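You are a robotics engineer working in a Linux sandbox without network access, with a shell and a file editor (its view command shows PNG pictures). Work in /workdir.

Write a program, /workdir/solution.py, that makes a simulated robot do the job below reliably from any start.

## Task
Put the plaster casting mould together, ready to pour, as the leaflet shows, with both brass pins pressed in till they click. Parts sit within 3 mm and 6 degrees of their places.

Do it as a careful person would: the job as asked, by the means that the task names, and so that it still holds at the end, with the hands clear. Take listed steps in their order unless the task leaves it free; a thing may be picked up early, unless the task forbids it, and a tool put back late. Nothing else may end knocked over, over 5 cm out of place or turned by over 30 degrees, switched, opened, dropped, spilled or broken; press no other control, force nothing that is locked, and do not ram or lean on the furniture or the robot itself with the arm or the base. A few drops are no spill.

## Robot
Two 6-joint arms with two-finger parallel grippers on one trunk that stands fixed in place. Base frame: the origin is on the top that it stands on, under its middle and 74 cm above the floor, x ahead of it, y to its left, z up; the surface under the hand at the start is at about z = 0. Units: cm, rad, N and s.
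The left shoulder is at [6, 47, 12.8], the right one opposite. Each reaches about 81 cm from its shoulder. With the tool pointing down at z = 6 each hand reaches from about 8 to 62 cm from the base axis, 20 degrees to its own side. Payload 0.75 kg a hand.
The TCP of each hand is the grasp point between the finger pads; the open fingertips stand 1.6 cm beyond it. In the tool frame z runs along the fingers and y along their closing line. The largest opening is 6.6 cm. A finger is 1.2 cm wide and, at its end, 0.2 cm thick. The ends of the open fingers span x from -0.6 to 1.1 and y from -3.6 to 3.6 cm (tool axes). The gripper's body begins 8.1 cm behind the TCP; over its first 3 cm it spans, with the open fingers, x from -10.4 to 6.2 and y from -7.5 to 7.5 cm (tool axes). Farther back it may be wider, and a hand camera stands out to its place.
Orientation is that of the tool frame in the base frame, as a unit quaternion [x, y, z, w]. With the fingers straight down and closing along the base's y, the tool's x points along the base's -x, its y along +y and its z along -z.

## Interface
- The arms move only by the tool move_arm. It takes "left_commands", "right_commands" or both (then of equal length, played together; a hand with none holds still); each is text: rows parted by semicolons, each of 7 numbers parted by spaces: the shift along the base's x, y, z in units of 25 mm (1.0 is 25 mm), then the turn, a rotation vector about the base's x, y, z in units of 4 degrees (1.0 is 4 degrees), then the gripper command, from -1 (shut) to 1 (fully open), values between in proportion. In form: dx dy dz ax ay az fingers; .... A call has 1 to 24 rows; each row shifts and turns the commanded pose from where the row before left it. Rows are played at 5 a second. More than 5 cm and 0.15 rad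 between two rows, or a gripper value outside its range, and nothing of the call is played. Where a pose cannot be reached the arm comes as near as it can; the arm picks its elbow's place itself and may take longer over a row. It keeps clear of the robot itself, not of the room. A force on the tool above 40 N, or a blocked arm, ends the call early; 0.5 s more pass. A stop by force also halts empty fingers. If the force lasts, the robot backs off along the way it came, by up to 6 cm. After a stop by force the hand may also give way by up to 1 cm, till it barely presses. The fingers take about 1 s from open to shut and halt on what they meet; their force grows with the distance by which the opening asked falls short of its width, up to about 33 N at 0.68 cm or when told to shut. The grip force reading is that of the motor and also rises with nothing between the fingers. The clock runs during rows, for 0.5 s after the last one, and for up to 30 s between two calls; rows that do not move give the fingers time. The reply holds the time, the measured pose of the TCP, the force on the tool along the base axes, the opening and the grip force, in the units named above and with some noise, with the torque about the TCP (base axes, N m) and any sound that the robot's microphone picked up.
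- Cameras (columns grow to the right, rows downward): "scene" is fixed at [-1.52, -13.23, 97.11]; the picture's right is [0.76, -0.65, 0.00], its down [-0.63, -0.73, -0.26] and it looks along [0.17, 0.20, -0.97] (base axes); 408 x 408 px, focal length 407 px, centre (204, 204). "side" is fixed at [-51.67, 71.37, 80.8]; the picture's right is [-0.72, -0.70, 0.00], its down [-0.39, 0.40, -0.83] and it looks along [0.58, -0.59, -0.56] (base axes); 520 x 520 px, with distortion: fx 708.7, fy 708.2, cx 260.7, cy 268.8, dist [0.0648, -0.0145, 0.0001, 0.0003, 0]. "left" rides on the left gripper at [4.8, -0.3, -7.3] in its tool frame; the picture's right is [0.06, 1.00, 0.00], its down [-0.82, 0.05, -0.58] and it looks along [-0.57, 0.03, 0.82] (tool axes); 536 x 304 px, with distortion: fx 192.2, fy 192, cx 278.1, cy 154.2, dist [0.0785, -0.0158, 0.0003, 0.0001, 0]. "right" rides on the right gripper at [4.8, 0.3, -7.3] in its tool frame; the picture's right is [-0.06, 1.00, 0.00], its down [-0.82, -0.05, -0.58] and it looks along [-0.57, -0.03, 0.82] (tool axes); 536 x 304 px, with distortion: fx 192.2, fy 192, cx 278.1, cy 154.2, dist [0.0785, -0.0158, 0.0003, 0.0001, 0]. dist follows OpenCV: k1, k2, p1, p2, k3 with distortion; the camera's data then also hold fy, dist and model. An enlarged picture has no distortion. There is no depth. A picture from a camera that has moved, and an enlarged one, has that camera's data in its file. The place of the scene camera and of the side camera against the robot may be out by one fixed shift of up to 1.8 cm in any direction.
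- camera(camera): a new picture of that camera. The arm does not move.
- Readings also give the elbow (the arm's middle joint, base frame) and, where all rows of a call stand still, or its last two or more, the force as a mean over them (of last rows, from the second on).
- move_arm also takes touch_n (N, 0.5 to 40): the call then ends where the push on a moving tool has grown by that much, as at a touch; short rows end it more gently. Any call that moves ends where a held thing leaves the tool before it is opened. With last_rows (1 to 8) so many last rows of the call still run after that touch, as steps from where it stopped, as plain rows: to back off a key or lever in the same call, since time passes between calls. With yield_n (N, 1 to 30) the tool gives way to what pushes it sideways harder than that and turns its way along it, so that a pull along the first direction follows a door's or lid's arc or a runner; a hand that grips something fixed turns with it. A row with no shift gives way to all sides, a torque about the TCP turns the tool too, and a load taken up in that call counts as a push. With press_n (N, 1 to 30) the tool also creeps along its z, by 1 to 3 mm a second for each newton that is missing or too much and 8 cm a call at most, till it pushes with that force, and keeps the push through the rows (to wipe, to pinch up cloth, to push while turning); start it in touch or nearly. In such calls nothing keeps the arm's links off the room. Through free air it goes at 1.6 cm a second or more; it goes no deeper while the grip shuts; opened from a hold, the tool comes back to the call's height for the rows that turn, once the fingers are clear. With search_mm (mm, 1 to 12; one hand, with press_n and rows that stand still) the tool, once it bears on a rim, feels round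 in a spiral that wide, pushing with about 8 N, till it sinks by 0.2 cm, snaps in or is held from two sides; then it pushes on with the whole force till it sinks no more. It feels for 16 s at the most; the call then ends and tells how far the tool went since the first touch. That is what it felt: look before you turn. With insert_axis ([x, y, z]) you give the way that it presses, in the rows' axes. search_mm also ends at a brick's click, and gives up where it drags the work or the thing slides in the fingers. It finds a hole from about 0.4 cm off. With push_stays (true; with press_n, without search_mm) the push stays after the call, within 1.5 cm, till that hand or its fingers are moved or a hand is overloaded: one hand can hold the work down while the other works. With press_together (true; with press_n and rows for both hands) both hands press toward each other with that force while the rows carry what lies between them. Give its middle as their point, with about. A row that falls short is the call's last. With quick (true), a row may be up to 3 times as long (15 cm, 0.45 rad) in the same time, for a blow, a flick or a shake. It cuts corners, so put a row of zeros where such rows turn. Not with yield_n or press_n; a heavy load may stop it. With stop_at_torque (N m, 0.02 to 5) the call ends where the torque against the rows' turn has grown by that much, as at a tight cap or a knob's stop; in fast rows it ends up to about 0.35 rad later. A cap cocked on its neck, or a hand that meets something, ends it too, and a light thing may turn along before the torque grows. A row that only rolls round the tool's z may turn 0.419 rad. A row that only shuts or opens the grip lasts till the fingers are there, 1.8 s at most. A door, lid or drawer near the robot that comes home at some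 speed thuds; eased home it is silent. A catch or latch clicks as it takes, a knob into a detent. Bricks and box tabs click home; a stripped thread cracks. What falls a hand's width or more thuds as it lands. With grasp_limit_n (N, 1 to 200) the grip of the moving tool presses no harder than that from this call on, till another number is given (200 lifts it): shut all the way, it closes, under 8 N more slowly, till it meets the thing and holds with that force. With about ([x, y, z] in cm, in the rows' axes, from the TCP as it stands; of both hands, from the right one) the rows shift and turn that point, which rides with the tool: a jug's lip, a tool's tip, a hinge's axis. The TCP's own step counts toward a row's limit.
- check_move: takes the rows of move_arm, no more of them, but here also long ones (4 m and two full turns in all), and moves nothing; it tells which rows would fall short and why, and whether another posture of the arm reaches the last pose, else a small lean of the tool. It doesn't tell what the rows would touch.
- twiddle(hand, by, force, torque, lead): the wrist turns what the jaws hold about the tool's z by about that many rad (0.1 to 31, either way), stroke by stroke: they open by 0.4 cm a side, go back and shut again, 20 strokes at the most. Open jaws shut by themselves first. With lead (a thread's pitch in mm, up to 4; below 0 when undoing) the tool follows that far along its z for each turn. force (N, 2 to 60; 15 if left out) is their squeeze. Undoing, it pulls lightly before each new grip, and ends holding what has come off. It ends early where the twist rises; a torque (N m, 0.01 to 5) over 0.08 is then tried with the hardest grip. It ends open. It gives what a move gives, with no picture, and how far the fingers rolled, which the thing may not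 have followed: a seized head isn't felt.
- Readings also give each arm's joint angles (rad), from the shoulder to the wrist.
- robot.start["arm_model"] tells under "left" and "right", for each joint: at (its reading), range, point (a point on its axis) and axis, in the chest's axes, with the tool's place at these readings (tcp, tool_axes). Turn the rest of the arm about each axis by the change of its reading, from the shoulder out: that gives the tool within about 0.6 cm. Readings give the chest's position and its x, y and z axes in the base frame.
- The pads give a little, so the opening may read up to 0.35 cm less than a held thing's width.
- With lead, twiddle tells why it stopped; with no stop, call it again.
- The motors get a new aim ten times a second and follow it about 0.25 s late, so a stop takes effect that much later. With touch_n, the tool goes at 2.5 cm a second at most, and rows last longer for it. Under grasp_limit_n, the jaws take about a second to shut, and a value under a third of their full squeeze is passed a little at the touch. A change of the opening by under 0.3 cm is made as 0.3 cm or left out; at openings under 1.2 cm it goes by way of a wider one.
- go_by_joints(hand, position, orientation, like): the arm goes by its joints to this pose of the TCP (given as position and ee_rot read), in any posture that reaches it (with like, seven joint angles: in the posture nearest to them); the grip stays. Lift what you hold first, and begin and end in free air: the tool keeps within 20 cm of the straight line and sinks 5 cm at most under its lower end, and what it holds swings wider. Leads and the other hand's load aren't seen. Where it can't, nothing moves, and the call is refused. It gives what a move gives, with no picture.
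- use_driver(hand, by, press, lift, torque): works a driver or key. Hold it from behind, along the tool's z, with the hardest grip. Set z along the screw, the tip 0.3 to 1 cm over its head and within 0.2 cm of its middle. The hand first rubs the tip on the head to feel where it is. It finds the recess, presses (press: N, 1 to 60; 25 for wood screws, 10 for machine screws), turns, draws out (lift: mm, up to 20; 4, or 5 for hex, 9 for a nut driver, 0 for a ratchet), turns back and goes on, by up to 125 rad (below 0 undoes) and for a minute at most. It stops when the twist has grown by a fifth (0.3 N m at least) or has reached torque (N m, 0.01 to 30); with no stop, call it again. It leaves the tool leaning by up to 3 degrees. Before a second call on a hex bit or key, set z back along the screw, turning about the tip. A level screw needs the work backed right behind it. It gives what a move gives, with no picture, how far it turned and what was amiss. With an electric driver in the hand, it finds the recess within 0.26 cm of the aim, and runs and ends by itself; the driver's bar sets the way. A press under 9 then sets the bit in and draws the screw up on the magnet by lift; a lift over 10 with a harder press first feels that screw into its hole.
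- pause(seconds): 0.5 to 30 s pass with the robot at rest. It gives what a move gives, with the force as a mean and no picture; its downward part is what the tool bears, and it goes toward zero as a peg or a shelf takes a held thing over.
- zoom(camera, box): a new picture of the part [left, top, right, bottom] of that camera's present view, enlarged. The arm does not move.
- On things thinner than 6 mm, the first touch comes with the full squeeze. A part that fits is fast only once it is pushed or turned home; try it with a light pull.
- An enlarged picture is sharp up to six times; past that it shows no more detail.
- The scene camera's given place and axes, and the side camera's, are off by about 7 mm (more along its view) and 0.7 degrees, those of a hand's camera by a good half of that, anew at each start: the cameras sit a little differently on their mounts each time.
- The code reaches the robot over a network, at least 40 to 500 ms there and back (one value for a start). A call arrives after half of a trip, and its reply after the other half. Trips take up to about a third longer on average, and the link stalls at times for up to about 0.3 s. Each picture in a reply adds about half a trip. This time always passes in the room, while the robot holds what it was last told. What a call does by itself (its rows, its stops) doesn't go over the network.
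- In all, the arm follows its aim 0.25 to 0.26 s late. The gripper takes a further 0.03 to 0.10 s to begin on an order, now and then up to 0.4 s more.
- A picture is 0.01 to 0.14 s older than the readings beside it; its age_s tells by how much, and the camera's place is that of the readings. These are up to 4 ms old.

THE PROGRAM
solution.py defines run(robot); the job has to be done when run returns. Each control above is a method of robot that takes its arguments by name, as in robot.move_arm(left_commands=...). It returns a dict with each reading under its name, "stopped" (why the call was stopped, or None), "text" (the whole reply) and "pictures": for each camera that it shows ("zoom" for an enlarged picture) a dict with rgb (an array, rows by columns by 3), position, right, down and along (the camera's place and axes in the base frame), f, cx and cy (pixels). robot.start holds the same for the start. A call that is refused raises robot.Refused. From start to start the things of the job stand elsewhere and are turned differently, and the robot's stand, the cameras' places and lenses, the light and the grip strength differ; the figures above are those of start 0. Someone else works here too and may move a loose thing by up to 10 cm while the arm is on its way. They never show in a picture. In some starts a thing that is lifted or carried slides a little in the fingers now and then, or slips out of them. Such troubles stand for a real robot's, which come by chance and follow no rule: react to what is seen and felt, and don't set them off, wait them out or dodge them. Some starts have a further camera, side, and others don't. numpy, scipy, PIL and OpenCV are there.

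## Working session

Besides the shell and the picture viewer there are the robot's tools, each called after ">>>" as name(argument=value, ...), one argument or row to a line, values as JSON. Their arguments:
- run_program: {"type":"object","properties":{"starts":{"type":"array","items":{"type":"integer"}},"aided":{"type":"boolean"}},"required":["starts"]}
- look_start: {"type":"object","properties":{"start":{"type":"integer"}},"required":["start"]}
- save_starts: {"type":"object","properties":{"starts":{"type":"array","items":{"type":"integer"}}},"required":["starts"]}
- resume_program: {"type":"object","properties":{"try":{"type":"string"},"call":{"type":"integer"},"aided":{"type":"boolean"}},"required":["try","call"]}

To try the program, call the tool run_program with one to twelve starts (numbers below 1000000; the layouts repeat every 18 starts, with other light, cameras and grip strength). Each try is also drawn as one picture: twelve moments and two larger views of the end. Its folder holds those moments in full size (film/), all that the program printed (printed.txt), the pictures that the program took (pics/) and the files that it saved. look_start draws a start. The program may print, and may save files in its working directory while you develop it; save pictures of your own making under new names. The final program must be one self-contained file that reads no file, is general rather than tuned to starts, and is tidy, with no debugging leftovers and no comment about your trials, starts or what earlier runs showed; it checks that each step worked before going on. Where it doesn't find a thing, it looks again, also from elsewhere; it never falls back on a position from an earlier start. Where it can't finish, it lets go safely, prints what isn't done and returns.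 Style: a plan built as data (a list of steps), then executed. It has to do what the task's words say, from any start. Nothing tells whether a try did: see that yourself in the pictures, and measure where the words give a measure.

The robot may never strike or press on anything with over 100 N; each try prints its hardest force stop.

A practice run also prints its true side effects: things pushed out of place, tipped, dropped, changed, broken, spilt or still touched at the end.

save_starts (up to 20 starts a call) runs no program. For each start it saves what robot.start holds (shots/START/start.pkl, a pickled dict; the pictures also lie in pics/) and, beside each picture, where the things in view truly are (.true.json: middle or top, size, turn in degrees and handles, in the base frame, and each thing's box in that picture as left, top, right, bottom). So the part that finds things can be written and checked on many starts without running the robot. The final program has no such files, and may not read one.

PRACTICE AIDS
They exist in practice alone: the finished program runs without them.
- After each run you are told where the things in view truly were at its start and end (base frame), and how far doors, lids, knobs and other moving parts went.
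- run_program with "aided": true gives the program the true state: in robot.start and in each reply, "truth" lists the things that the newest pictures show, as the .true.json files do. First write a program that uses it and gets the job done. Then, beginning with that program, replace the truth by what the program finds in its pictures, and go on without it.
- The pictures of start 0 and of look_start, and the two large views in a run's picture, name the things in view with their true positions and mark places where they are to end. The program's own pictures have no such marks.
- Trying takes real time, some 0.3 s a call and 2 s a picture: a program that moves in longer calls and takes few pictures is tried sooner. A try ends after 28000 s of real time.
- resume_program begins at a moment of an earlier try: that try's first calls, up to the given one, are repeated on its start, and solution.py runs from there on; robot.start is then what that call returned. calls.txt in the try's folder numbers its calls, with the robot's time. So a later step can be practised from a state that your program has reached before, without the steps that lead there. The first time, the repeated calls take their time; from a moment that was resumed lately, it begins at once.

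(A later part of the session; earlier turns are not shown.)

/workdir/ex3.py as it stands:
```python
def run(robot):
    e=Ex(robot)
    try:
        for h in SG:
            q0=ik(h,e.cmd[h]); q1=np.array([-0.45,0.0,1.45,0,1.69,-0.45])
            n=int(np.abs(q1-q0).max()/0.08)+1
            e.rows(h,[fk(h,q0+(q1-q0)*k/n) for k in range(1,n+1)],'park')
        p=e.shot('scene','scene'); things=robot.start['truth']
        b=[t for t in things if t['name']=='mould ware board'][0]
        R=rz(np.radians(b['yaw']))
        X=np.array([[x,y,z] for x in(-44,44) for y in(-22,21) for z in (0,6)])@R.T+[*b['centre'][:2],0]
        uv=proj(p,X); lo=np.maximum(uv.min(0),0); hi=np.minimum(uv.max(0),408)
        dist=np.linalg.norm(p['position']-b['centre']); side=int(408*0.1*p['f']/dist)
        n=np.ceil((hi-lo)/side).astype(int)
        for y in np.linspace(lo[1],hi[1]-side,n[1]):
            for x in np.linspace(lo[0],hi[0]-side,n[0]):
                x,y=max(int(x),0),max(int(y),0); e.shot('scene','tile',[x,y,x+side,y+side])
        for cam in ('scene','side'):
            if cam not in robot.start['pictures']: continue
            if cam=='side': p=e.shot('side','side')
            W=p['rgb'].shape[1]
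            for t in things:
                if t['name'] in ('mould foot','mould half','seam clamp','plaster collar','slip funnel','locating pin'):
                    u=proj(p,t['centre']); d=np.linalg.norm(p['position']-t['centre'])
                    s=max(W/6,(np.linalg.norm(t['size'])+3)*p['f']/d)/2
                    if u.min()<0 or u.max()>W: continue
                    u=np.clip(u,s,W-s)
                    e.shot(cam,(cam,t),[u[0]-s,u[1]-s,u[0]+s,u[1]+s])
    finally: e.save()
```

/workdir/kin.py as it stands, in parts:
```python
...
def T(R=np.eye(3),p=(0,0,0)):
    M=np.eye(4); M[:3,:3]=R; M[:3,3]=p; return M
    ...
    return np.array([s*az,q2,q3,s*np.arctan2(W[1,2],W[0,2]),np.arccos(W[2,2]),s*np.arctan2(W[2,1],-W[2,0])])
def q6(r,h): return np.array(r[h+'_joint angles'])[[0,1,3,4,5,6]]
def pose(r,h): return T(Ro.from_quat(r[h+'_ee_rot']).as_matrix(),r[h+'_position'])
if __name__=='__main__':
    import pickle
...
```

View /workdir/w/m0.png

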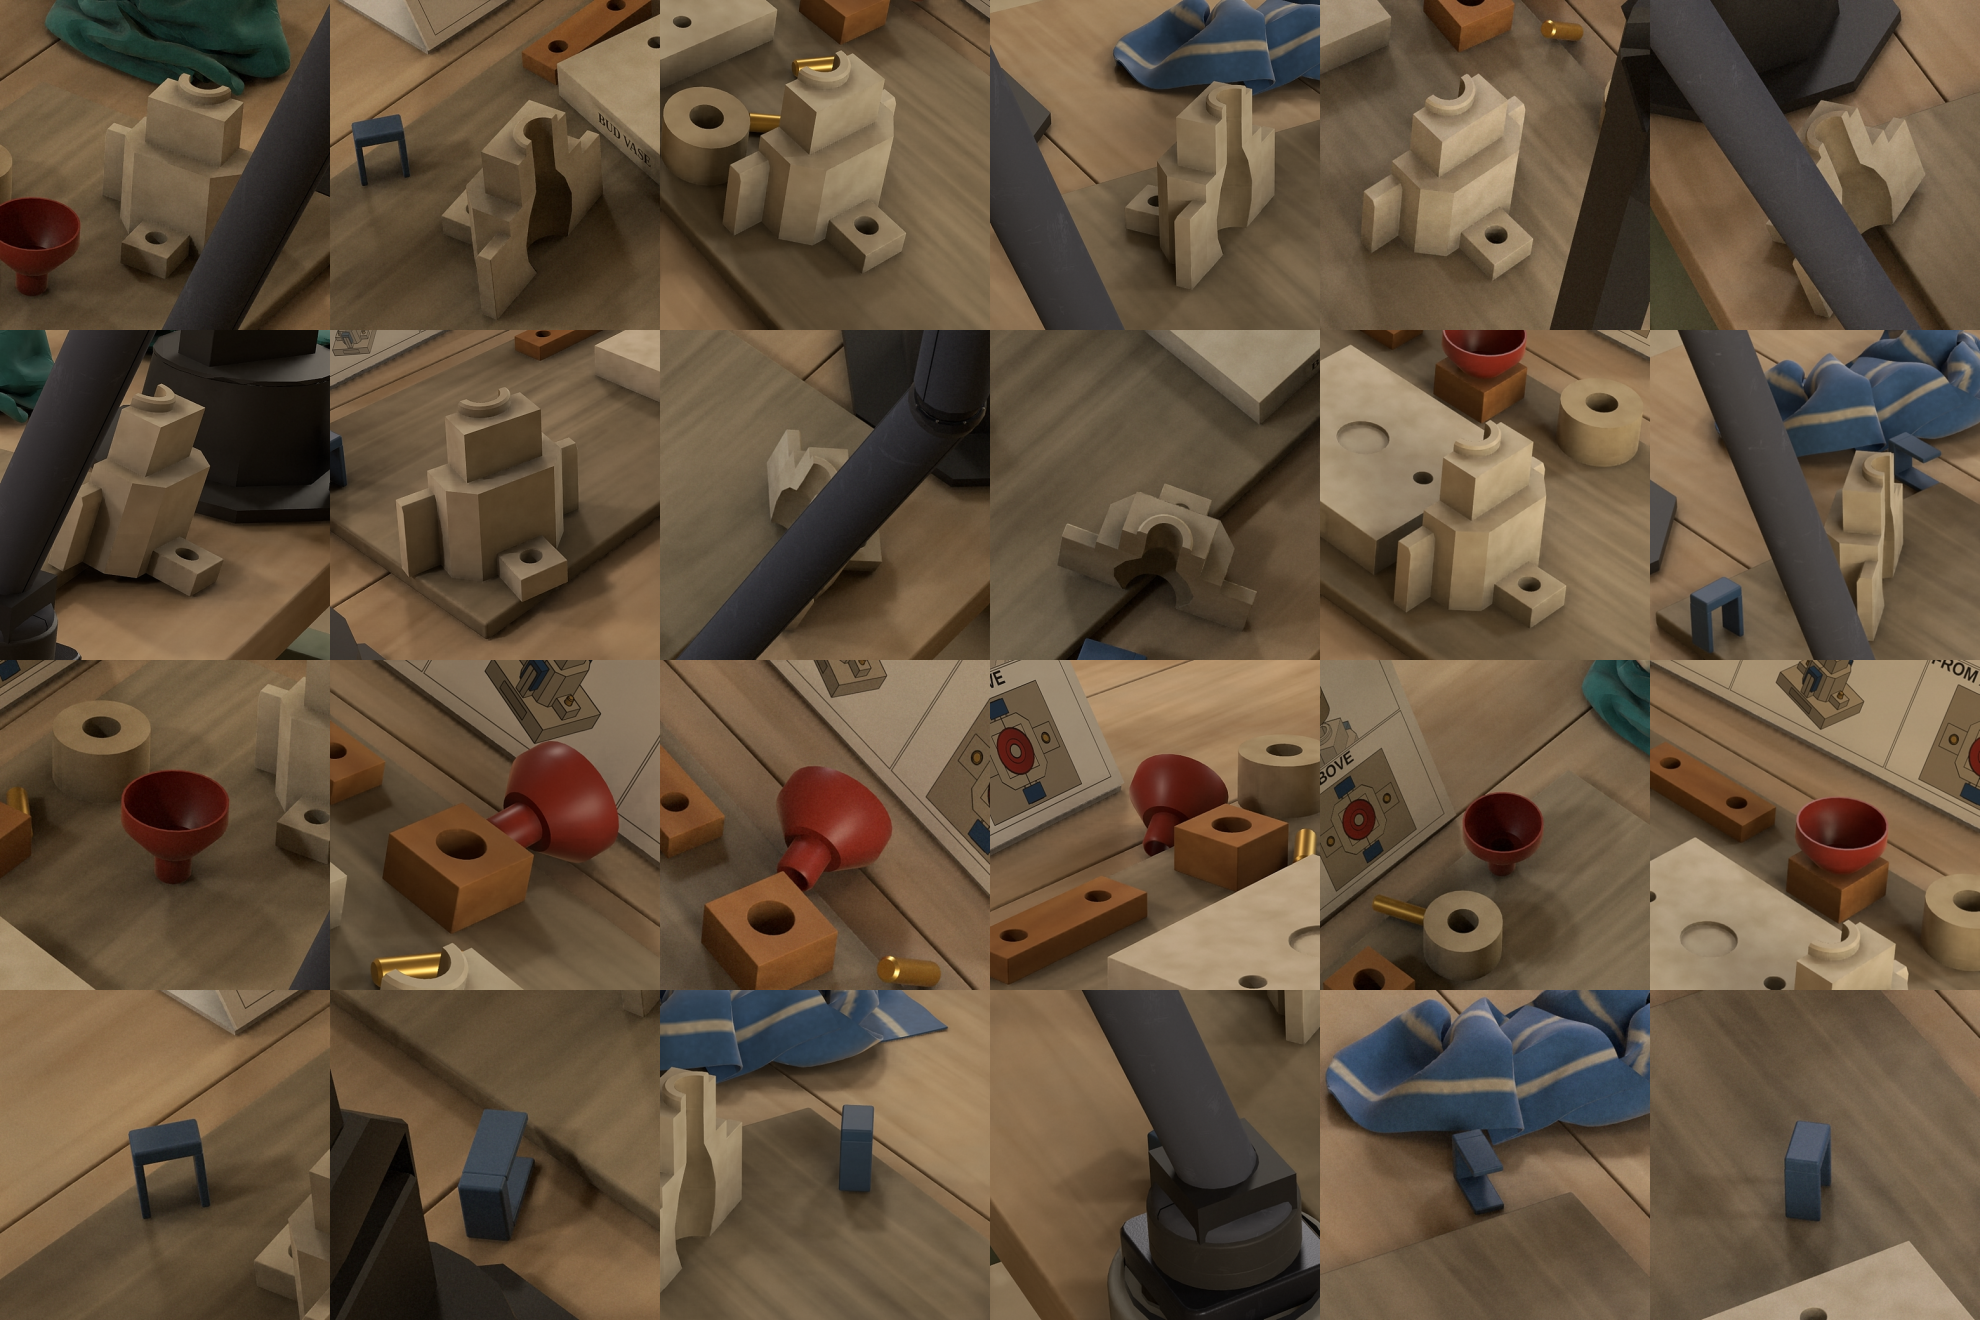

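```bash
cd /workdir; mkdir -p src; cat > src/10_geometry.py <<'EOF'
import itertools
from dataclasses import dataclass, field

import cv2
import numpy as np
from scipy.spatial import ConvexHull
from scipy.spatial.transform import Rotation

cv2.setNumThreads(1)


# ------------------------------------------------------------------ frames

X, Y, Z = np.eye(3)
DEG = np.pi / 180


def unit(v):
    v = np.asarray(v, float)
    return v / np.maximum(np.linalg.norm(v, axis=-1, keepdims=True), 1e-12)


def frame(rot=None, at=(0, 0, 0)):
    """A 4 x 4 pose from a rotation matrix and a position."""
    pose = np.eye(4)
    if rot is not None:
        pose[:3, :3] = rot
    pose[:3, 3] = at
    return pose


def shift(*v):
    return frame(at=np.ravel(v))


def turn(rotvec, about=(0, 0, 0)):
    """The rigid motion that turns by a rotation vector about a point."""
    rot = cv2.Rodrigues(np.array(rotvec, float))[0]
    return frame(rot, np.asarray(about) - rot @ about)


def inverse(pose):
    rot = np.swapaxes(pose[..., :3, :3], -1, -2)
    out = np.array(pose)
    out[..., :3, :3] = rot
    out[..., :3, 3] = -(rot @ pose[..., :3, 3:])[..., 0]
    return out


def moved(pose, points):
    """Points carried by one pose, or by each of a stack of poses."""
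    points = np.asarray(points, float)
    if pose.ndim == 2:
        return points @ pose[:3, :3].T + pose[:3, 3]
    return points @ np.swapaxes(pose[..., :3, :3], -1, -2) + pose[..., None, :3, 3]


def rotvec_of(pose):
    return Rotation.from_matrix(pose[..., :3, :3]).as_rotvec()


def angle_between(a, b):
    return np.arccos(np.clip(np.sum(unit(a) * unit(b), -1), -1, 1))


def swing(a, b):
    """The smallest rotation vector that takes direction a to direction b."""
    axis = np.cross(a, b)
    if np.linalg.norm(axis) < 1e-9:
        axis = np.cross(a, X if abs(unit(a)[0]) < 0.9 else Y)
    return unit(axis) * angle_between(a, b)


def gap(a, b):
    """Distance and angle between two poses."""
    return np.linalg.norm(a[:3, 3] - b[:3, 3]), np.linalg.norm(rotvec_of(inverse(a) @ b))


def blend(a, b, share):
    pose = turn(share * rotvec_of(b @ inverse(a)), a[:3, 3]) @ a
    pose[:3, 3] += share * (b[:3, 3] - a[:3, 3])
    return pose


def grid(*axes):
    return np.stack(np.meshgrid(*axes, indexing="ij"), -1).reshape(-1, len(axes))


# ------------------------------------------------------------------ shapes

def box(x, y, z):
    return grid(x, y, z).astype(float)


def prism(outline, z):
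    return np.array([(*p, h) for p in outline for h in z], float)


def ring(radius, z, centre=(0, 0), sides=32, arc=(0, 2 * np.pi)):
    a = np.linspace(*arc, sides + 1)
    return np.c_[centre[0] + radius * np.cos(a), centre[1] + radius * np.sin(a), np.full(sides + 1, z)]


def lathe(profile, **how):
    return np.vstack([ring(radius, z, **how) for radius, z in profile])


def along_line(a, b, step):
    n = max(1, round(np.linalg.norm(b - a) / step))
    return a + np.outer((np.arange(n) + 0.5) / n, b - a)


class Shape:
    """A union of convex solids, with sample points on the edges that a camera can see.

    `lines` are further edges (rims of holes), each a polyline with the normal of the face
    that it lies in; `hollow` tells which edge points of the solids are cut away.
    """

    def __init__(self, solids, lines=(), hollow=None, step=0.3):
        hulls = [ConvexHull(np.unique(np.round(s, 6), axis=0)) for s in solids]
        self.solids = [h.points[h.vertices] for h in hulls]
        self.planes = [h.equations[np.unique(np.round(h.equations, 4) + 0.0, axis=0, return_index=True)[1]]
                       for h in hulls]
        self.corners = np.vstack(self.solids)
        self.centre = (self.corners.min(0) + self.corners.max(0)) / 2
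        self.radius = np.linalg.norm(self.corners - self.centre, axis=1).max()
        rows = np.vstack([self._edge_samples(hull, k, step) for k, hull in enumerate(hulls)])
        if hollow:
            rows = rows[~hollow(rows[:, :3])]
        for line, normal in lines:
            for a, b in zip(line[:-1], line[1:]):
                rows = np.vstack([rows, self._samples(a, b, normal, normal, True, step)])
        self.points, self.tangents, self.left, self.right = np.split(rows[:, :12], 4, axis=1)
        self.sharp, self.lengths = rows[:, 12] > 0, rows[:, 13]

    @staticmethod
    def _samples(a, b, left, right, sharp, step):
        points = along_line(a, b, step)
        rest = np.r_[unit(b - a), left, right, sharp, np.linalg.norm(b - a) / len(points)]
        return np.c_[points, np.tile(rest, (len(points), 1))]

    def _edge_samples(self, hull, index, step):
        rows = []
        for i, j in ((i, j) for i, near in enumerate(hull.neighbors) for j in near if j > i):
            left, right = hull.equations[[i, j], :3]
            if left @ right < 0.9999:
                a, b = hull.points[np.intersect1d(hull.simplices[i], hull.simplices[j])]
                rows.append(self._samples(a, b, left, right, left @ right < 0.93, step))
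        rows = np.vstack(rows)
        others = self.planes[:index] + self.planes[index + 1:]
        if not others:
            return rows
        points, left, right = rows[:, :3], rows[:, 6:9].copy(), rows[:, 9:12].copy()
        faces = []
        for own, other in ((left, right), (right, left)):
            outward = unit(other - own * np.sum(own * other, 1, keepdims=True)) * 0.03
            bare = self.distance(points - outward + 0.003 * own, others) > 0
            crease = self.distance(points + outward + 0.003 * own, others) < 0
            flush = self.distance(points + outward - 0.003 * own, others) < 0
            faces.append((bare, bare & (crease | ~flush)))
        (bare_left, edge_left), (bare_right, edge_right) = faces
        rows[~bare_left, 6:9], rows[~bare_right, 9:12] = right[~bare_left], left[~bare_right]
        return rows[edge_left | edge_right]

    def distance(self, points, planes=None):
        """Signed distance to the surface (a lower bound outside), in the shape's own frame."""
        return np.min([(p[:, :3] @ points.T + p[:, 3:]).max(0) for p in planes or self.planes], axis=0)

    def hides(self, eye, points, slack=0.05, grow=0.0):
        """Which points lie behind the shape for an eye, both in the shape's own frame."""
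        rays = points - eye
        end = 1 - slack / np.linalg.norm(rays, axis=1)
        hidden = np.zeros(len(points), bool)
        for planes in self.planes:
            rate = planes[:, :3] @ rays.T
            with np.errstate(divide="ignore", invalid="ignore"):
                t = (grow - 0.004 - planes[:, :3] @ eye - planes[:, 3])[:, None] / rate
            enter = np.where(rate < 0, t, 0).max(0)
            hidden |= (enter < np.where(rate >= 0, t, np.inf).min(0)) & (enter < end)
        return hidden

    def visible(self, eye):
        """Indices of the edge samples that an eye sees."""
        rays = eye - self.points
        left, right = np.sum(self.left * rays, 1) > 0, np.sum(self.right * rays, 1) > 0
        index = np.flatnonzero(np.where(self.sharp, left | right, left != right))
        if len(self.planes) > 1:
            index = index[~self.hides(eye, self.points[index])]
        return index
EOF
cat > src/30_vision.py <<'EOF'


# ------------------------------------------------------------------ pictures

OPPONENT = np.array([[1 / 3, 1 / 3, 1 / 3], [1.0, -1.0, 0.0], [0.5, 0.5, -1.0]], np.float32)


class View:
    """A pinhole picture with its camera's pose (x right, y down, z along the view)."""

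    def __init__(self, rgb, pose, f, centre):
        self.rgb, self.pose, self.f, self.centre = rgb, pose, f, np.array(centre, float)
        self.size = np.array(rgb.shape[1::-1])
        self._slopes = {}

    @classmethod
    def of(cls, picture):
        rot = Rotation.from_matrix(np.c_[picture["right"], picture["down"], picture["along"]]).as_matrix()
        rgb, f, centre = picture["rgb"], picture["f"], (picture["cx"] - 0.5, picture["cy"] - 0.5)
        if "dist" in picture:
            lens = np.array([[f, 0, centre[0]], [0, picture["fy"], centre[1]], [0, 0, 1]])
            ideal = np.array([[f, 0, centre[0]], [0, f, centre[1]], [0, 0, 1]])
            maps = cv2.initUndistortRectifyMap(lens, np.array(picture["dist"], float), None, ideal,
                                               rgb.shape[1::-1], cv2.CV_32FC1)
            rgb = cv2.remap(rgb, *maps, cv2.INTER_LINEAR, borderMode=cv2.BORDER_REPLICATE)
        return cls(rgb, frame(rot, picture["position"]), f, centre)

    @property
    def eye(self):
        return self.pose[:3, 3]

    def project(self, points):
        local = moved(inverse(self.pose), points)
        return self.centre + self.f * local[..., :2] / np.maximum(local[..., 2:], 0.1)

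    def contains(self, pixels, margin=2):
        return np.all((pixels >= margin) & (pixels <= self.size - 1 - margin), -1)

    def on_level(self, pixels, z):
        """Where the rays through pixels meet the level plane at height z."""
        offsets = (np.asarray(pixels, float) - self.centre) / self.f
        rays = offsets @ self.pose[:3, :2].T + self.pose[:3, 2]
        return self.eye + rays * (z - self.eye[2]) / np.minimum(rays[..., 2:], -1e-3)

    def pixels_per_cm(self, point):
        return self.f / max((point - self.eye) @ self.pose[:3, 2], 1.0)

    def cut(self, low, high, scale=1.0):
        """A part of the picture, resampled."""
        low = np.clip(np.floor(low), 0, self.size - 8).astype(int)
        high = np.clip(np.ceil(high), low + 8, self.size).astype(int)
        rgb = cv2.resize(self.rgb[low[1]:high[1], low[0]:high[0]], None, fx=scale, fy=scale,
                         interpolation=cv2.INTER_AREA if scale < 1 else cv2.INTER_CUBIC)
        return View(rgb, self.pose, self.f * scale, (self.centre - low + 0.5) * scale - 0.5)

    def slopes(self, blur):
        """Colour gradients along the columns and the rows, in contrast of a step edge."""
        if blur not in self._slopes:
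            image = cv2.transform(self.rgb.astype(np.float32), OPPONENT)
            light = cv2.blur(image[..., 0], (41, 41))[..., None] + 25
            image = cv2.GaussianBlur(image, (0, 0), blur)
            gain = 2.5 * np.hypot(blur, 1.0) / 8 / light
            self._slopes[blur] = [cv2.Sobel(image, cv2.CV_32F, *d) * gain for d in ((1, 0), (0, 1))]
        return self._slopes[blur]


def sample(image, pixels):
    pixels = pixels.astype(np.float32)
    return cv2.remap(image, pixels[..., 0], pixels[..., 1], cv2.INTER_LINEAR)


@dataclass
class Edges:
    """Edge samples of posed shapes as one view should show them."""
    points: np.ndarray
    pixels: np.ndarray
    normals: np.ndarray
    weights: np.ndarray


def expected_edges(view, items, screens=()):
    """The visible edge samples of items, each a (shape, pose), with screens in the way."""
    points, tangents, lengths = [], [], []
    for k, (shape, pose) in enumerate(items):
        index = shape.visible(moved(inverse(pose), view.eye))
        world = moved(pose, shape.points[index])
        keep = view.contains(view.project(world))
        blockers = [(*item, 0.0) for j, item in enumerate(items) if j != k] + list(screens)
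        for other, other_pose, grow in blockers:
            to_other = inverse(other_pose)
            keep[keep] = ~other.hides(moved(to_other, view.eye), moved(to_other, world[keep]), grow=grow)
        points.append(world[keep])
        tangents.append(shape.tangents[index[keep]] @ pose[:3, :3].T)
        lengths.append(shape.lengths[index[keep]])
    points, tangents = np.vstack(points), np.vstack(tangents)
    pixels = view.project(points)
    run = (view.project(points + 0.01 * tangents) - pixels) * 100
    weights = np.minimum(np.linalg.norm(run, axis=1) * np.concatenate(lengths), 10.0)
    return Edges(points, pixels, unit(run)[:, ::-1] * (1, -1), weights)


def edge_strength(view, edges, reach, blur):
    """Contrast across each expected edge, at offsets of up to `reach` pixels along its normal."""
    offsets = np.linspace(-reach, reach, 2 * int(np.clip(np.ceil(reach / (0.6 * blur)), 2, 14)) + 1)
    spots = edges.pixels[:, None] + offsets[:, None] * edges.normals[:, None]
    gx, gy = (sample(g, spots) for g in view.slopes(blur))
    nx, ny = edges.normals.T[:, :, None, None]
    across, along = np.linalg.norm(gx * nx + gy * ny, axis=2), np.linalg.norm(gy * nx - gx * ny, axis=2)
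    return offsets, across, along


def edge_peaks(view, edges, reach, blur):
    """Offsets and trust of the picture's edges near each expected edge."""
    offsets, across, along = edge_strength(view, edges, reach, blur)
    before, mid, after = across[:, :-2], across[:, 1:-1], across[:, 2:]
    contrast = np.maximum(mid - 1.5 * along[:, 1:-1], 0)
    trust = ((mid > before) & (mid >= after)) * contrast ** 2 / (contrast ** 2 + 0.08 ** 2)
    between = 0.5 * (before - after) / np.minimum(before - 2 * mid + after, -1e-6)
    return offsets[1:-1] + np.clip(between, -0.5, 0.5) * (offsets[1] - offsets[0]), trust


def agreement(view, items, screens=(), within=1.5):
    """The share of the expected outline that the picture shows, and that outline's length."""
    edges = expected_edges(view, items, screens)
    if len(edges.points) < 5:
        return 0.0, 0.0
    found, trust = edge_peaks(view, edges, 2 * within + 1, 1.0)
    hits = np.max(trust * np.exp(-0.5 * (found / within) ** 2), axis=1)
    return np.average(hits, weights=edges.weights), edges.weights.sum()


def fit(views, items, spread, screens=(), reaches=(12, 7, 4, 2.5), axes=None, about=None):
    """The rigid motion that lays the items' edges on those of the pictures, and its covariance.

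    `spread` holds how far the motion may be expected to go: three shifts and three turns,
    along and about the columns of `axes`.
    """
    axes = np.eye(3) if axes is None else axes
    about = moved(items[0][1], items[0][0].centre) if about is None else about
    basis = np.kron(np.eye(2), axes) * spread
    state, motion, normal = np.zeros(6), np.eye(4), np.eye(6)
    for reach in reaches:
        blur = 1.0 if reach < 6 else 1.6 if reach < 10 else 2.4
        posed = [(shape, motion @ pose) for shape, pose in items]
        terms = []
        for view in views:
            edges = expected_edges(view, posed, screens)
            if len(edges.points) < 3:
                continue
            local = moved(inverse(view.pose), edges.points)
            lean = np.sum(edges.normals * local[:, :2], 1) / local[:, 2]
            pull = np.c_[edges.normals, -lean] @ view.pose[:3, :3].T * (view.f / local[:, 2:])
            slope = np.c_[pull, np.cross(edges.points - moved(motion, about), pull)] @ basis
            terms.append((slope, edges.weights / 12, *edge_peaks(view, edges, reach + blur, blur)))
        if not terms:
            break
        slope, weights, found, trust = (np.concatenate(t) for t in zip(*terms))
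        step = np.zeros(6)
        for width in reach * np.array([0.7, 0.55, 0.42, 0.33, 0.26, 0.26]):
            near = trust * np.exp(-0.5 * ((found - (slope @ step)[:, None]) / width) ** 2)
            total = near.sum(1)
            target = np.sum(near * found, 1) / (total + 1e-9)
            weighted = slope.T * (weights * total / (total + 0.3) / max(0.5 * width, 0.5) ** 2)
            normal = weighted @ slope + np.eye(6)
            step = np.linalg.solve(normal, weighted @ target - state)
        state += step
        twist = basis @ step
        motion = shift(twist[:3]) @ turn(twist[3:], moved(motion, about)) @ motion
    return motion, basis @ np.linalg.inv(normal) @ basis.T


HEADINGS = 12


def heading_maps(view):
    """For each edge direction, how clearly the picture shows such an edge at each pixel."""
    gx, gy = view.slopes(1.0)
    xx, xy, yy = (np.einsum("ijk,ijk->ij", a, b) for a, b in ((gx, gx), (gx, gy), (gy, gy)))
    strength = np.hypot(xx - yy, 2 * xy) + 1e-9
    cos, sin, strength = (xx - yy) / strength, 2 * xy / strength, strength / (strength + 0.1 ** 2)
    maps = []
    for angle in np.arange(HEADINGS) * 2 * np.pi / HEADINGS:
        match = np.maximum(cos * np.float32(np.cos(angle)) + sin * np.float32(np.sin(angle)), 0)
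        maps.append(strength * (match ** 2 - 0.25))
    return np.array(maps, np.float32)


def slide(maps, edges, reach, most=110):
    """How well the expected edges match the picture when shifted by up to `reach` pixels."""
    running = np.cumsum(edges.weights)
    pick = np.searchsorted(running, (np.arange(most) + 0.5) / most * running[-1])
    side = 2 * reach + 1
    windows = np.lib.stride_tricks.sliding_window_view(maps, (side, side), axis=(1, 2))
    col, row = np.clip(np.round(edges.pixels[pick]).astype(int) - reach, 0, np.array(windows.shape[2:0:-1]) - 1).T
    heading = np.round(np.arctan2(*edges.normals[pick].T[::-1]) * HEADINGS / np.pi).astype(int) % HEADINGS
    return windows[heading, row, col].mean(0)
EOF
cat > dev.py <<'EOF'
import glob,pickle,sys,os
for _f in sorted(glob.glob('/workdir/src/*.py')): exec(compile(open(_f).read(),_f,'exec'))
np.set_printoptions(precision=2,suppress=True,linewidth=200)
def draw(view,items,screens=(),col=(0,255,0),im=None,k=1):
    if im is None:
        im=np.ascontiguousarray(view.rgb[...,::-1]); im=np.clip(im*(150/np.percentile(im,90)),0,255).astype(np.uint8)
        if k!=1: im=cv2.resize(im,None,fx=k,fy=k,interpolation=cv2.INTER_CUBIC)
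    if items:
        e=expected_edges(view,items,screens)
        for p in (e.pixels+.5)*k-.5: cv2.circle(im,(int(p[0]*16),int(p[1]*16)),10,col,-1,cv2.LINE_AA,4)
    return im
def sheet(ims,path,cols=4,size=400):
    out=[]
    for im in ims:
        s=size/max(im.shape[:2]); im=cv2.resize(im,None,fx=s,fy=s,interpolation=cv2.INTER_AREA if s<1 else cv2.INTER_CUBIC); out.append(im)
    h=max(i.shape[0] for i in out); w=max(i.shape[1] for i in out)
    S=np.zeros((h*((len(out)+cols-1)//cols),w*cols,3),np.uint8)
    for k,im in enumerate(out): S[k//cols*h:k//cols*h+im.shape[0],k%cols*w:k%cols*w+im.shape[1]]=im
    cv2.imwrite(path,S)
def dataset():
    for d in sorted(glob.glob('/workdir/runs/00[78]_*')): yield d,pickle.load(open(d+'/log.pkl','rb'))
def align2d(view,items,cm=3.0,res=10):
    c=moved(items[0][1],items[0][0].centre); s=res/view.pixels_per_cm(c); v=view.cut((0,0),view.size,s); r=int(cm*res)
    maps=np.pad(heading_maps(v),((0,0),(r,r),(r,r))); e=expected_edges(v,items); e.pixels=e.pixels+r
    sc=slide(maps,e,r); i,j=np.unravel_index(sc.argmax(),sc.shape)
    return shift(view.pose[:3,:2]@np.array([j-r,i-r])/res),sc.max()
EOF
cat > geo.py <<'EOF'
from dev import *
def half(g):
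    b,c,bh=g['b'],g['c'],g['bh']; by=g['by']
    prof=[(g['r0'],0),(g['r1'],g['z1']),(g['r2'],g['z2']),(g['r3'],g['z3']),(g['ri'],g['z4']),(g['ri'],10.2)]
    pr=np.array(prof)
    arc=dict(sides=16,arc=(-np.pi/2,np.pi/2))
    lines=[(np.array([(0,s*r,z) for r,z in prof]),-X) for s in(-1,1)]+[(ring(g['ri'],10.2,**arc),Z),(ring(g['hr'],g['lh'],(g['hx'],0),sides=16),Z)]
    return Shape([prism([(0,-by),(b-c,-by),(b,c-by),(b,by-c),(b-c,by),(0,by)],(0,bh)),box((0,g['nx']),(-g['ny'],g['ny']),(bh,g['nh'])),
        lathe([(g['sr'],g['nh']),(g['sr'],10.2-g['sc']),(g['sr']-g['sc'],10.2)],**arc),box((b,g['lx']),(-g['ly'],g['ly']),(0,g['lh'])),
        *[np.vstack([box((0,g['ft']),(s*by,s*g['fy']),(0,g['fh']-g['fc'])),box((0,g['ft']-g['fd']),(s*by,s*g['fy']),(g['fh'],))]) for s in(-1,1)]],
        lines,lambda p:np.hypot(p[:,0],p[:,1])<np.interp(p[:,2],pr[:,1],pr[:,0])-.01,step=.35)
def foot(g):
    return Shape([box((-g['x'],g['x']),(-g['y'],g['y']),(0,g['h']))],[(ring(g['hr'],g['h'],(s*g['hx'],0),sides=16),Z) for s in(-1,1)]+[(ring(g['rr'],g['h']),Z)],step=.4)
def collar(g): return Shape([lathe([(g['r'],0),(g['r'],g['h'])])],[(ring(g['ri'],g['h']),Z)])
def funnel(g): return Shape([lathe([(g['sr'],0),(g['sr'],g['sh'])],sides=24),lathe([(g['r1'],g['sh']),(g['r2'],g['z2']),(g['r3'],g['h'])])],step=.2)
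def clamp(g):
    w,t,d,h,bh=g['w'],g['t'],g['d'],g['h'],g['bh']
    return Shape([box((-w,w),(-d,d),(h-bh,h))]+[box((s*w,s*(w-t)),(-d,d),(0,h-bh)) for s in(-1,1)],step=.2)
def pin(g): return Shape([lathe([(g['r']-g['c'],0),(g['r'],g['c']),(g['r'],g['h']-g['c']),(g['r']-g['c'],g['h'])],sides=24)],step=.15)
G={'mould half':(half,dict(b=3.9,by=3.9,c=1.4,bh=6.6,nx=2.5,ny=2.4,nh=9.6,sr=1.6,sc=.15,ri=1.15,lx=7.0,ly=1.5,lh=1.6,hx=5.5,hr=.68,ft=1.0,fy=6.15,fh=5.4,fc=.4,fd=.3,r0=1.7,r1=2.5,z1=1.8,r2=2.4,z2=3.4,r3=1.5,z3=5.2,z4=6.4),(3.5,0,5.1)),
 'mould foot':(foot,dict(x=7.8,y=6.6,h=2.8,hx=5.5,hr=.65,rr=1.7),(0,0,1.4)),
 'plaster collar':(collar,dict(r=2.7,h=3.2,ri=1.1),(0,0,1.6)),
 'slip funnel':(funnel,dict(sr=.9,sh=2.0,r1=1.4,r2=2.7,z2=3.9,r3=2.75,h=4.8),(0,0,2.4)),
 'seam clamp':(clamp,dict(w=1.55,t=.4,d=.9,h=4.0,bh=.6),(0,0,2)),
 'locating pin':(pin,dict(r=.6,c=.12,h=4.0),(0,0,2))}
def shapefit(name,fixed=(),iters=4,minag=.4):
    mk,g,c=G[name]; g=dict(g); S=mk(g); obs=[]
    for d,L in dataset():
        for tag,_,r in L:
            if isinstance(tag,tuple) and tag[1]['name']==name:
                t=tag[1]
                if name=='locating pin':
                    if t['tilt']!=90: continue
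                    Ps=[shift(t['centre'])@turn(Z*a*DEG)@turn(Y*np.pi/2)@shift(-np.array(c)) for a in range(0,180,10)]
                elif t['tilt']>1: continue
                else: Ps=[shift(t['centre'])@turn(Z*t['yaw']*DEG)@shift(-np.array(c))]
                v=View.of(r['pictures']['zoom']); (m,sc),P=max(((align2d(v,[(S,P)]),P) for P in Ps),key=lambda a:a[0][1])
                P=m@P; obs.append([v,P])
    keys=[k for k in g if k not in fixed]
    for it,reach in enumerate([8,6,5,4,3,3,2.5,2.5][:iters*2]):
        S=mk(g); rows=[]; rhs=[]; ags=[]
        Sk=[mk({**g,k:g[k]+1e-3}) for k in keys]
        from scipy.spatial import cKDTree
        dP=[]
        for s in Sk:
            dd,ii=cKDTree(np.c_[s.points,s.tangents**2]).query(np.c_[S.points,S.tangents**2]); dP.append((s.points[ii]-S.points)*(dd<.01)[:,None]/1e-3)
        dP=np.stack(dP,-1); tree=cKDTree(S.points)
        for o in obs:
            v,P=o; sp=np.array([.5,.5,.4,.01,.01,.06 if name=='locating pin' else .01])
            ax=v.pose[:3,:3]
            m,_=fit([v],[(S,P)],sp,reaches=(reach*1.3,reach)); P=o[1]=m@P
            ag=agreement(v,[(S,P)],within=max(1.5,reach/2))[0]; ags.append(ag)
            if ag<minag: continue
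            e=expected_edges(v,[(S,P)]); idx=tree.query(moved(inverse(P),e.points))[1]
            found,trust=edge_peaks(v,e,reach+1,1.0); near=trust*np.exp(-.5*(found/(reach*.5))**2); tot=near.sum(1); tg=(near*found).sum(1)/(tot+1e-9); w=np.sqrt(tot/(tot+.3)*e.weights/12)
            local=moved(inverse(v.pose),e.points); pull=np.c_[e.normals,-(e.normals*local[:,:2]).sum(1)/local[:,2]]@v.pose[:3,:3].T*(v.f/local[:,2:])
            Jp=np.c_[pull,np.cross(e.points-moved(P,S.centre),pull)]*sp*w[:,None]; Jg=np.einsum('ni,nik->nk',pull@P[:3,:3],dP[idx])*w[:,None]
            A=np.eye(len(w))-Jp@np.linalg.solve(Jp.T@Jp+np.eye(6),Jp.T); rows.append(A@Jg); rhs.append(A@(tg*w))
        J=np.vstack(rows); b=np.concatenate(rhs); st=np.linalg.solve(J.T@J+np.eye(len(keys))*30,J.T@b)
        for k,s in zip(keys,st): g[k]+=float(s)*1.3
    print(name,len(obs),np.round(np.percentile(ags,[10,50,90]),2),{k:round(v,2) for k,v in g.items()})
    S=mk(g); o=np.argsort(ags)[::-1]
    return [draw(obs[i][0],[(S,obs[i][1])]) for i in o[[0,2,4,7,9,11,13,15]]]
if __name__=='__main__':
    ims=[]
    for n in G: a=shapefit(n,minag=.3); ims+=a if n=='mould half' else a[1:5] if n in('slip funnel','seam clamp') else []
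    sheet(ims,'w/m0.png',4,450)
EOF
time python3 geo.py
```

```text
mould half 36 [0.63 0.72 0.78] {'b': 4.0, 'by': 4.02, 'c': 1.41, 'bh': 6.21, 'nx': 2.6, 'ny': 2.62, 'nh': 9.53, 'sr': 1.71, 'sc': 0.09, 'ri': 1.07, 'lx': 7.0, 'ly': 1.6, 'lh': 1.57, 'hx': 5.42, 'hr': 0.69, 'ft': 1.08, 'fy': 6.17, 'fh': 5.0, 'fc': 0.38, 'fd': 0.19, 'r0': 1.8, 'r1': 2.5, 'z1': 1.6, 'r2': 2.6, 'z2': 2.99, 'r3': 2.01, 'z3': 4.77, 'z4': 6.22}
mould foot 24 [0.84 0.9  0.93] {'x': 7.81, 'y': 6.59, 'h': 2.74, 'hx': 5.41, 'hr': 0.64, 'rr': 1.72}
plaster collar 20 [0.67 0.79 0.9 ] {'r': 2.7, 'h': 3.2, 'ri': 1.07}
slip funnel 16 [0.79 0.86 0.91] {'sr': 0.91, 'sh': 1.8, 'r1': 1.39, 'r2': 2.72, 'z2': 3.36, 'r3': 2.74, 'h': 4.56}
seam clamp 30 [0.72 0.77 0.85] {'w': 1.53, 't': 0.3, 'd': 0.87, 'h': 3.84, 'bh': 0.74}
locating pin 44 [0.4  0.61 0.74] {'r': 0.55, 'c': 0.0, 'h': 3.86}
real	0m23.445s
user	0m25.729s
sys	0m2.641s
```

View /workdir/w/m0.png

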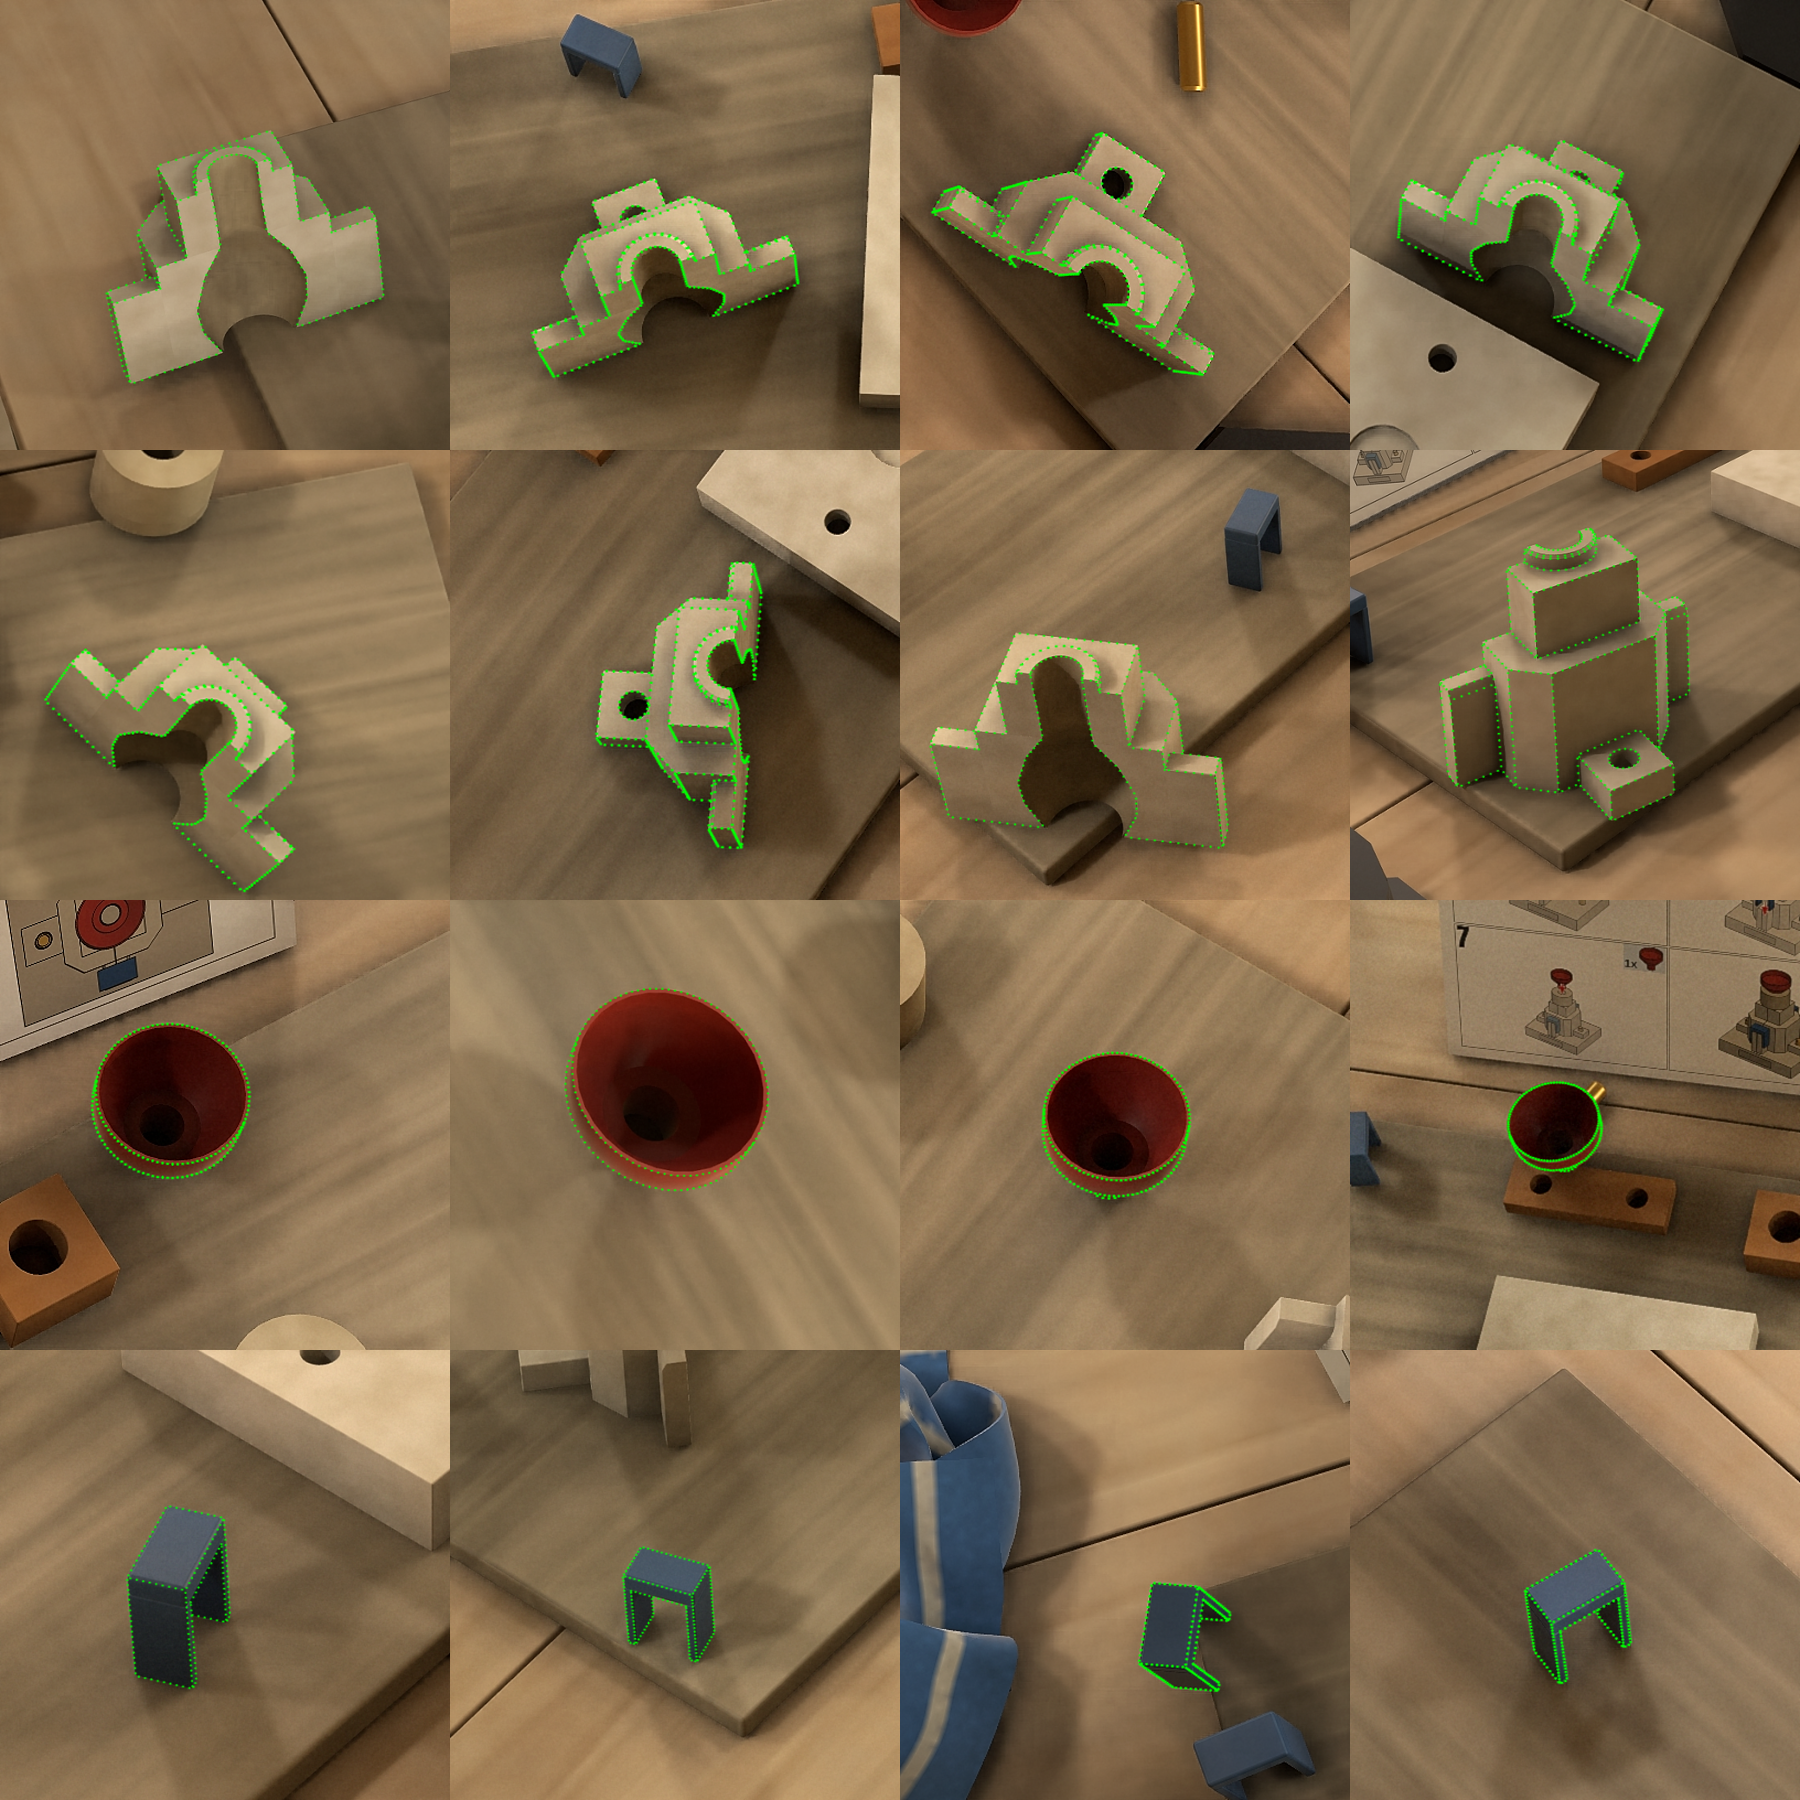

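```bash
cd /workdir
cat > t1.py <<'EOF'
from geo import *
im=cv2.imread('runs/002_start7/leaf8.png'); 
src=np.float32([[891-816,948-816],[1097-816,953-816],[1080-816,1105-816],[870-816,1099-816]]); k=50
H=cv2.getPerspectiveTransform(src,np.float32([[-7.8,-6.6],[7.8,-6.6],[7.8,6.6],[-7.8,6.6]])*k+np.float32([410,350]))
w=cv2.warpPerspective(np.clip(im*1.8,0,255).astype(np.uint8),H,(820,700),flags=cv2.INTER_CUBIC)
for y in range(-7,8): cv2.line(w,(500,350+y*k),(520,350+y*k),(0,255,0)); cv2.putText(w,str(y),(525,355+y*k),0,.5,(0,255,0))
S=foot(dict(x=7.8,y=6.6,h=2.8,hx=5.4,hr=.64,rr=1.72)); P=shift(15,-2.5,1.2)@turn(-Z*np.pi/2)
import kin
L=pickle.load(open('runs/004_start3/log.pkl','rb')); out=[]; ims=[]
for i,(t,c,r) in enumerate(L):
    if t!='calpic': continue
    h=list(r['pictures'])[0]; v=View.of(r['pictures'][h]); v=v.cut((0,0),v.size,2.0)
    m,sc=align2d(v,[(S,P)],4,5); m2,cov=fit([v],[(S,m@P)],np.array([2,2,2,.08,.08,.08]),reaches=(20,14,10,7,4,3,2.5)); m=m2@m
    ag=agreement(v,[(S,m@P)])[0]; tp=kin.pose(r,h); true=inverse(m)@tp
    out.append((h,kin.q6(r,h),tp,true,ag,cov,np.array(L[i-2][2][h+'_joint angles'])[[0,1,3,4,5,6]]))
    if len(out)%2: print(h[0],'%.2f'%ag,kin.q6(r,h),'dp',true[:3,3]-tp[:3,3],'dr',rotvec_of(true@inverse(tp))/DEG,'sd',np.sqrt(np.diag(cov))[3:]/DEG)
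    if len(out)%22==3: ims.append(draw(v,[(S,m@P)]))
pickle.dump(out,open('w/cal.pkl','wb'))
sheet([w]+ims[:1],'w/m0.png',2,820)
EOF
python3 t1.py
```

```text
Traceback (most recent call last):
  File "/workdir/t1.py", line 14, in <module>
    ag=agreement(v,[(S,m@P)])[0]; tp=kin.pose(r,h); true=inverse(m)@tp
                                     ~~~~~~~~^^^^^
  File "/workdir/kin.py", line 23, in pose
    def pose(r,h): return T(Ro.from_quat(r[h+'_ee_rot']).as_matrix(),r[h+'_position'])
                                         ~^^^^^^^^^^^^^
KeyError: 'right_ee_rot'
```

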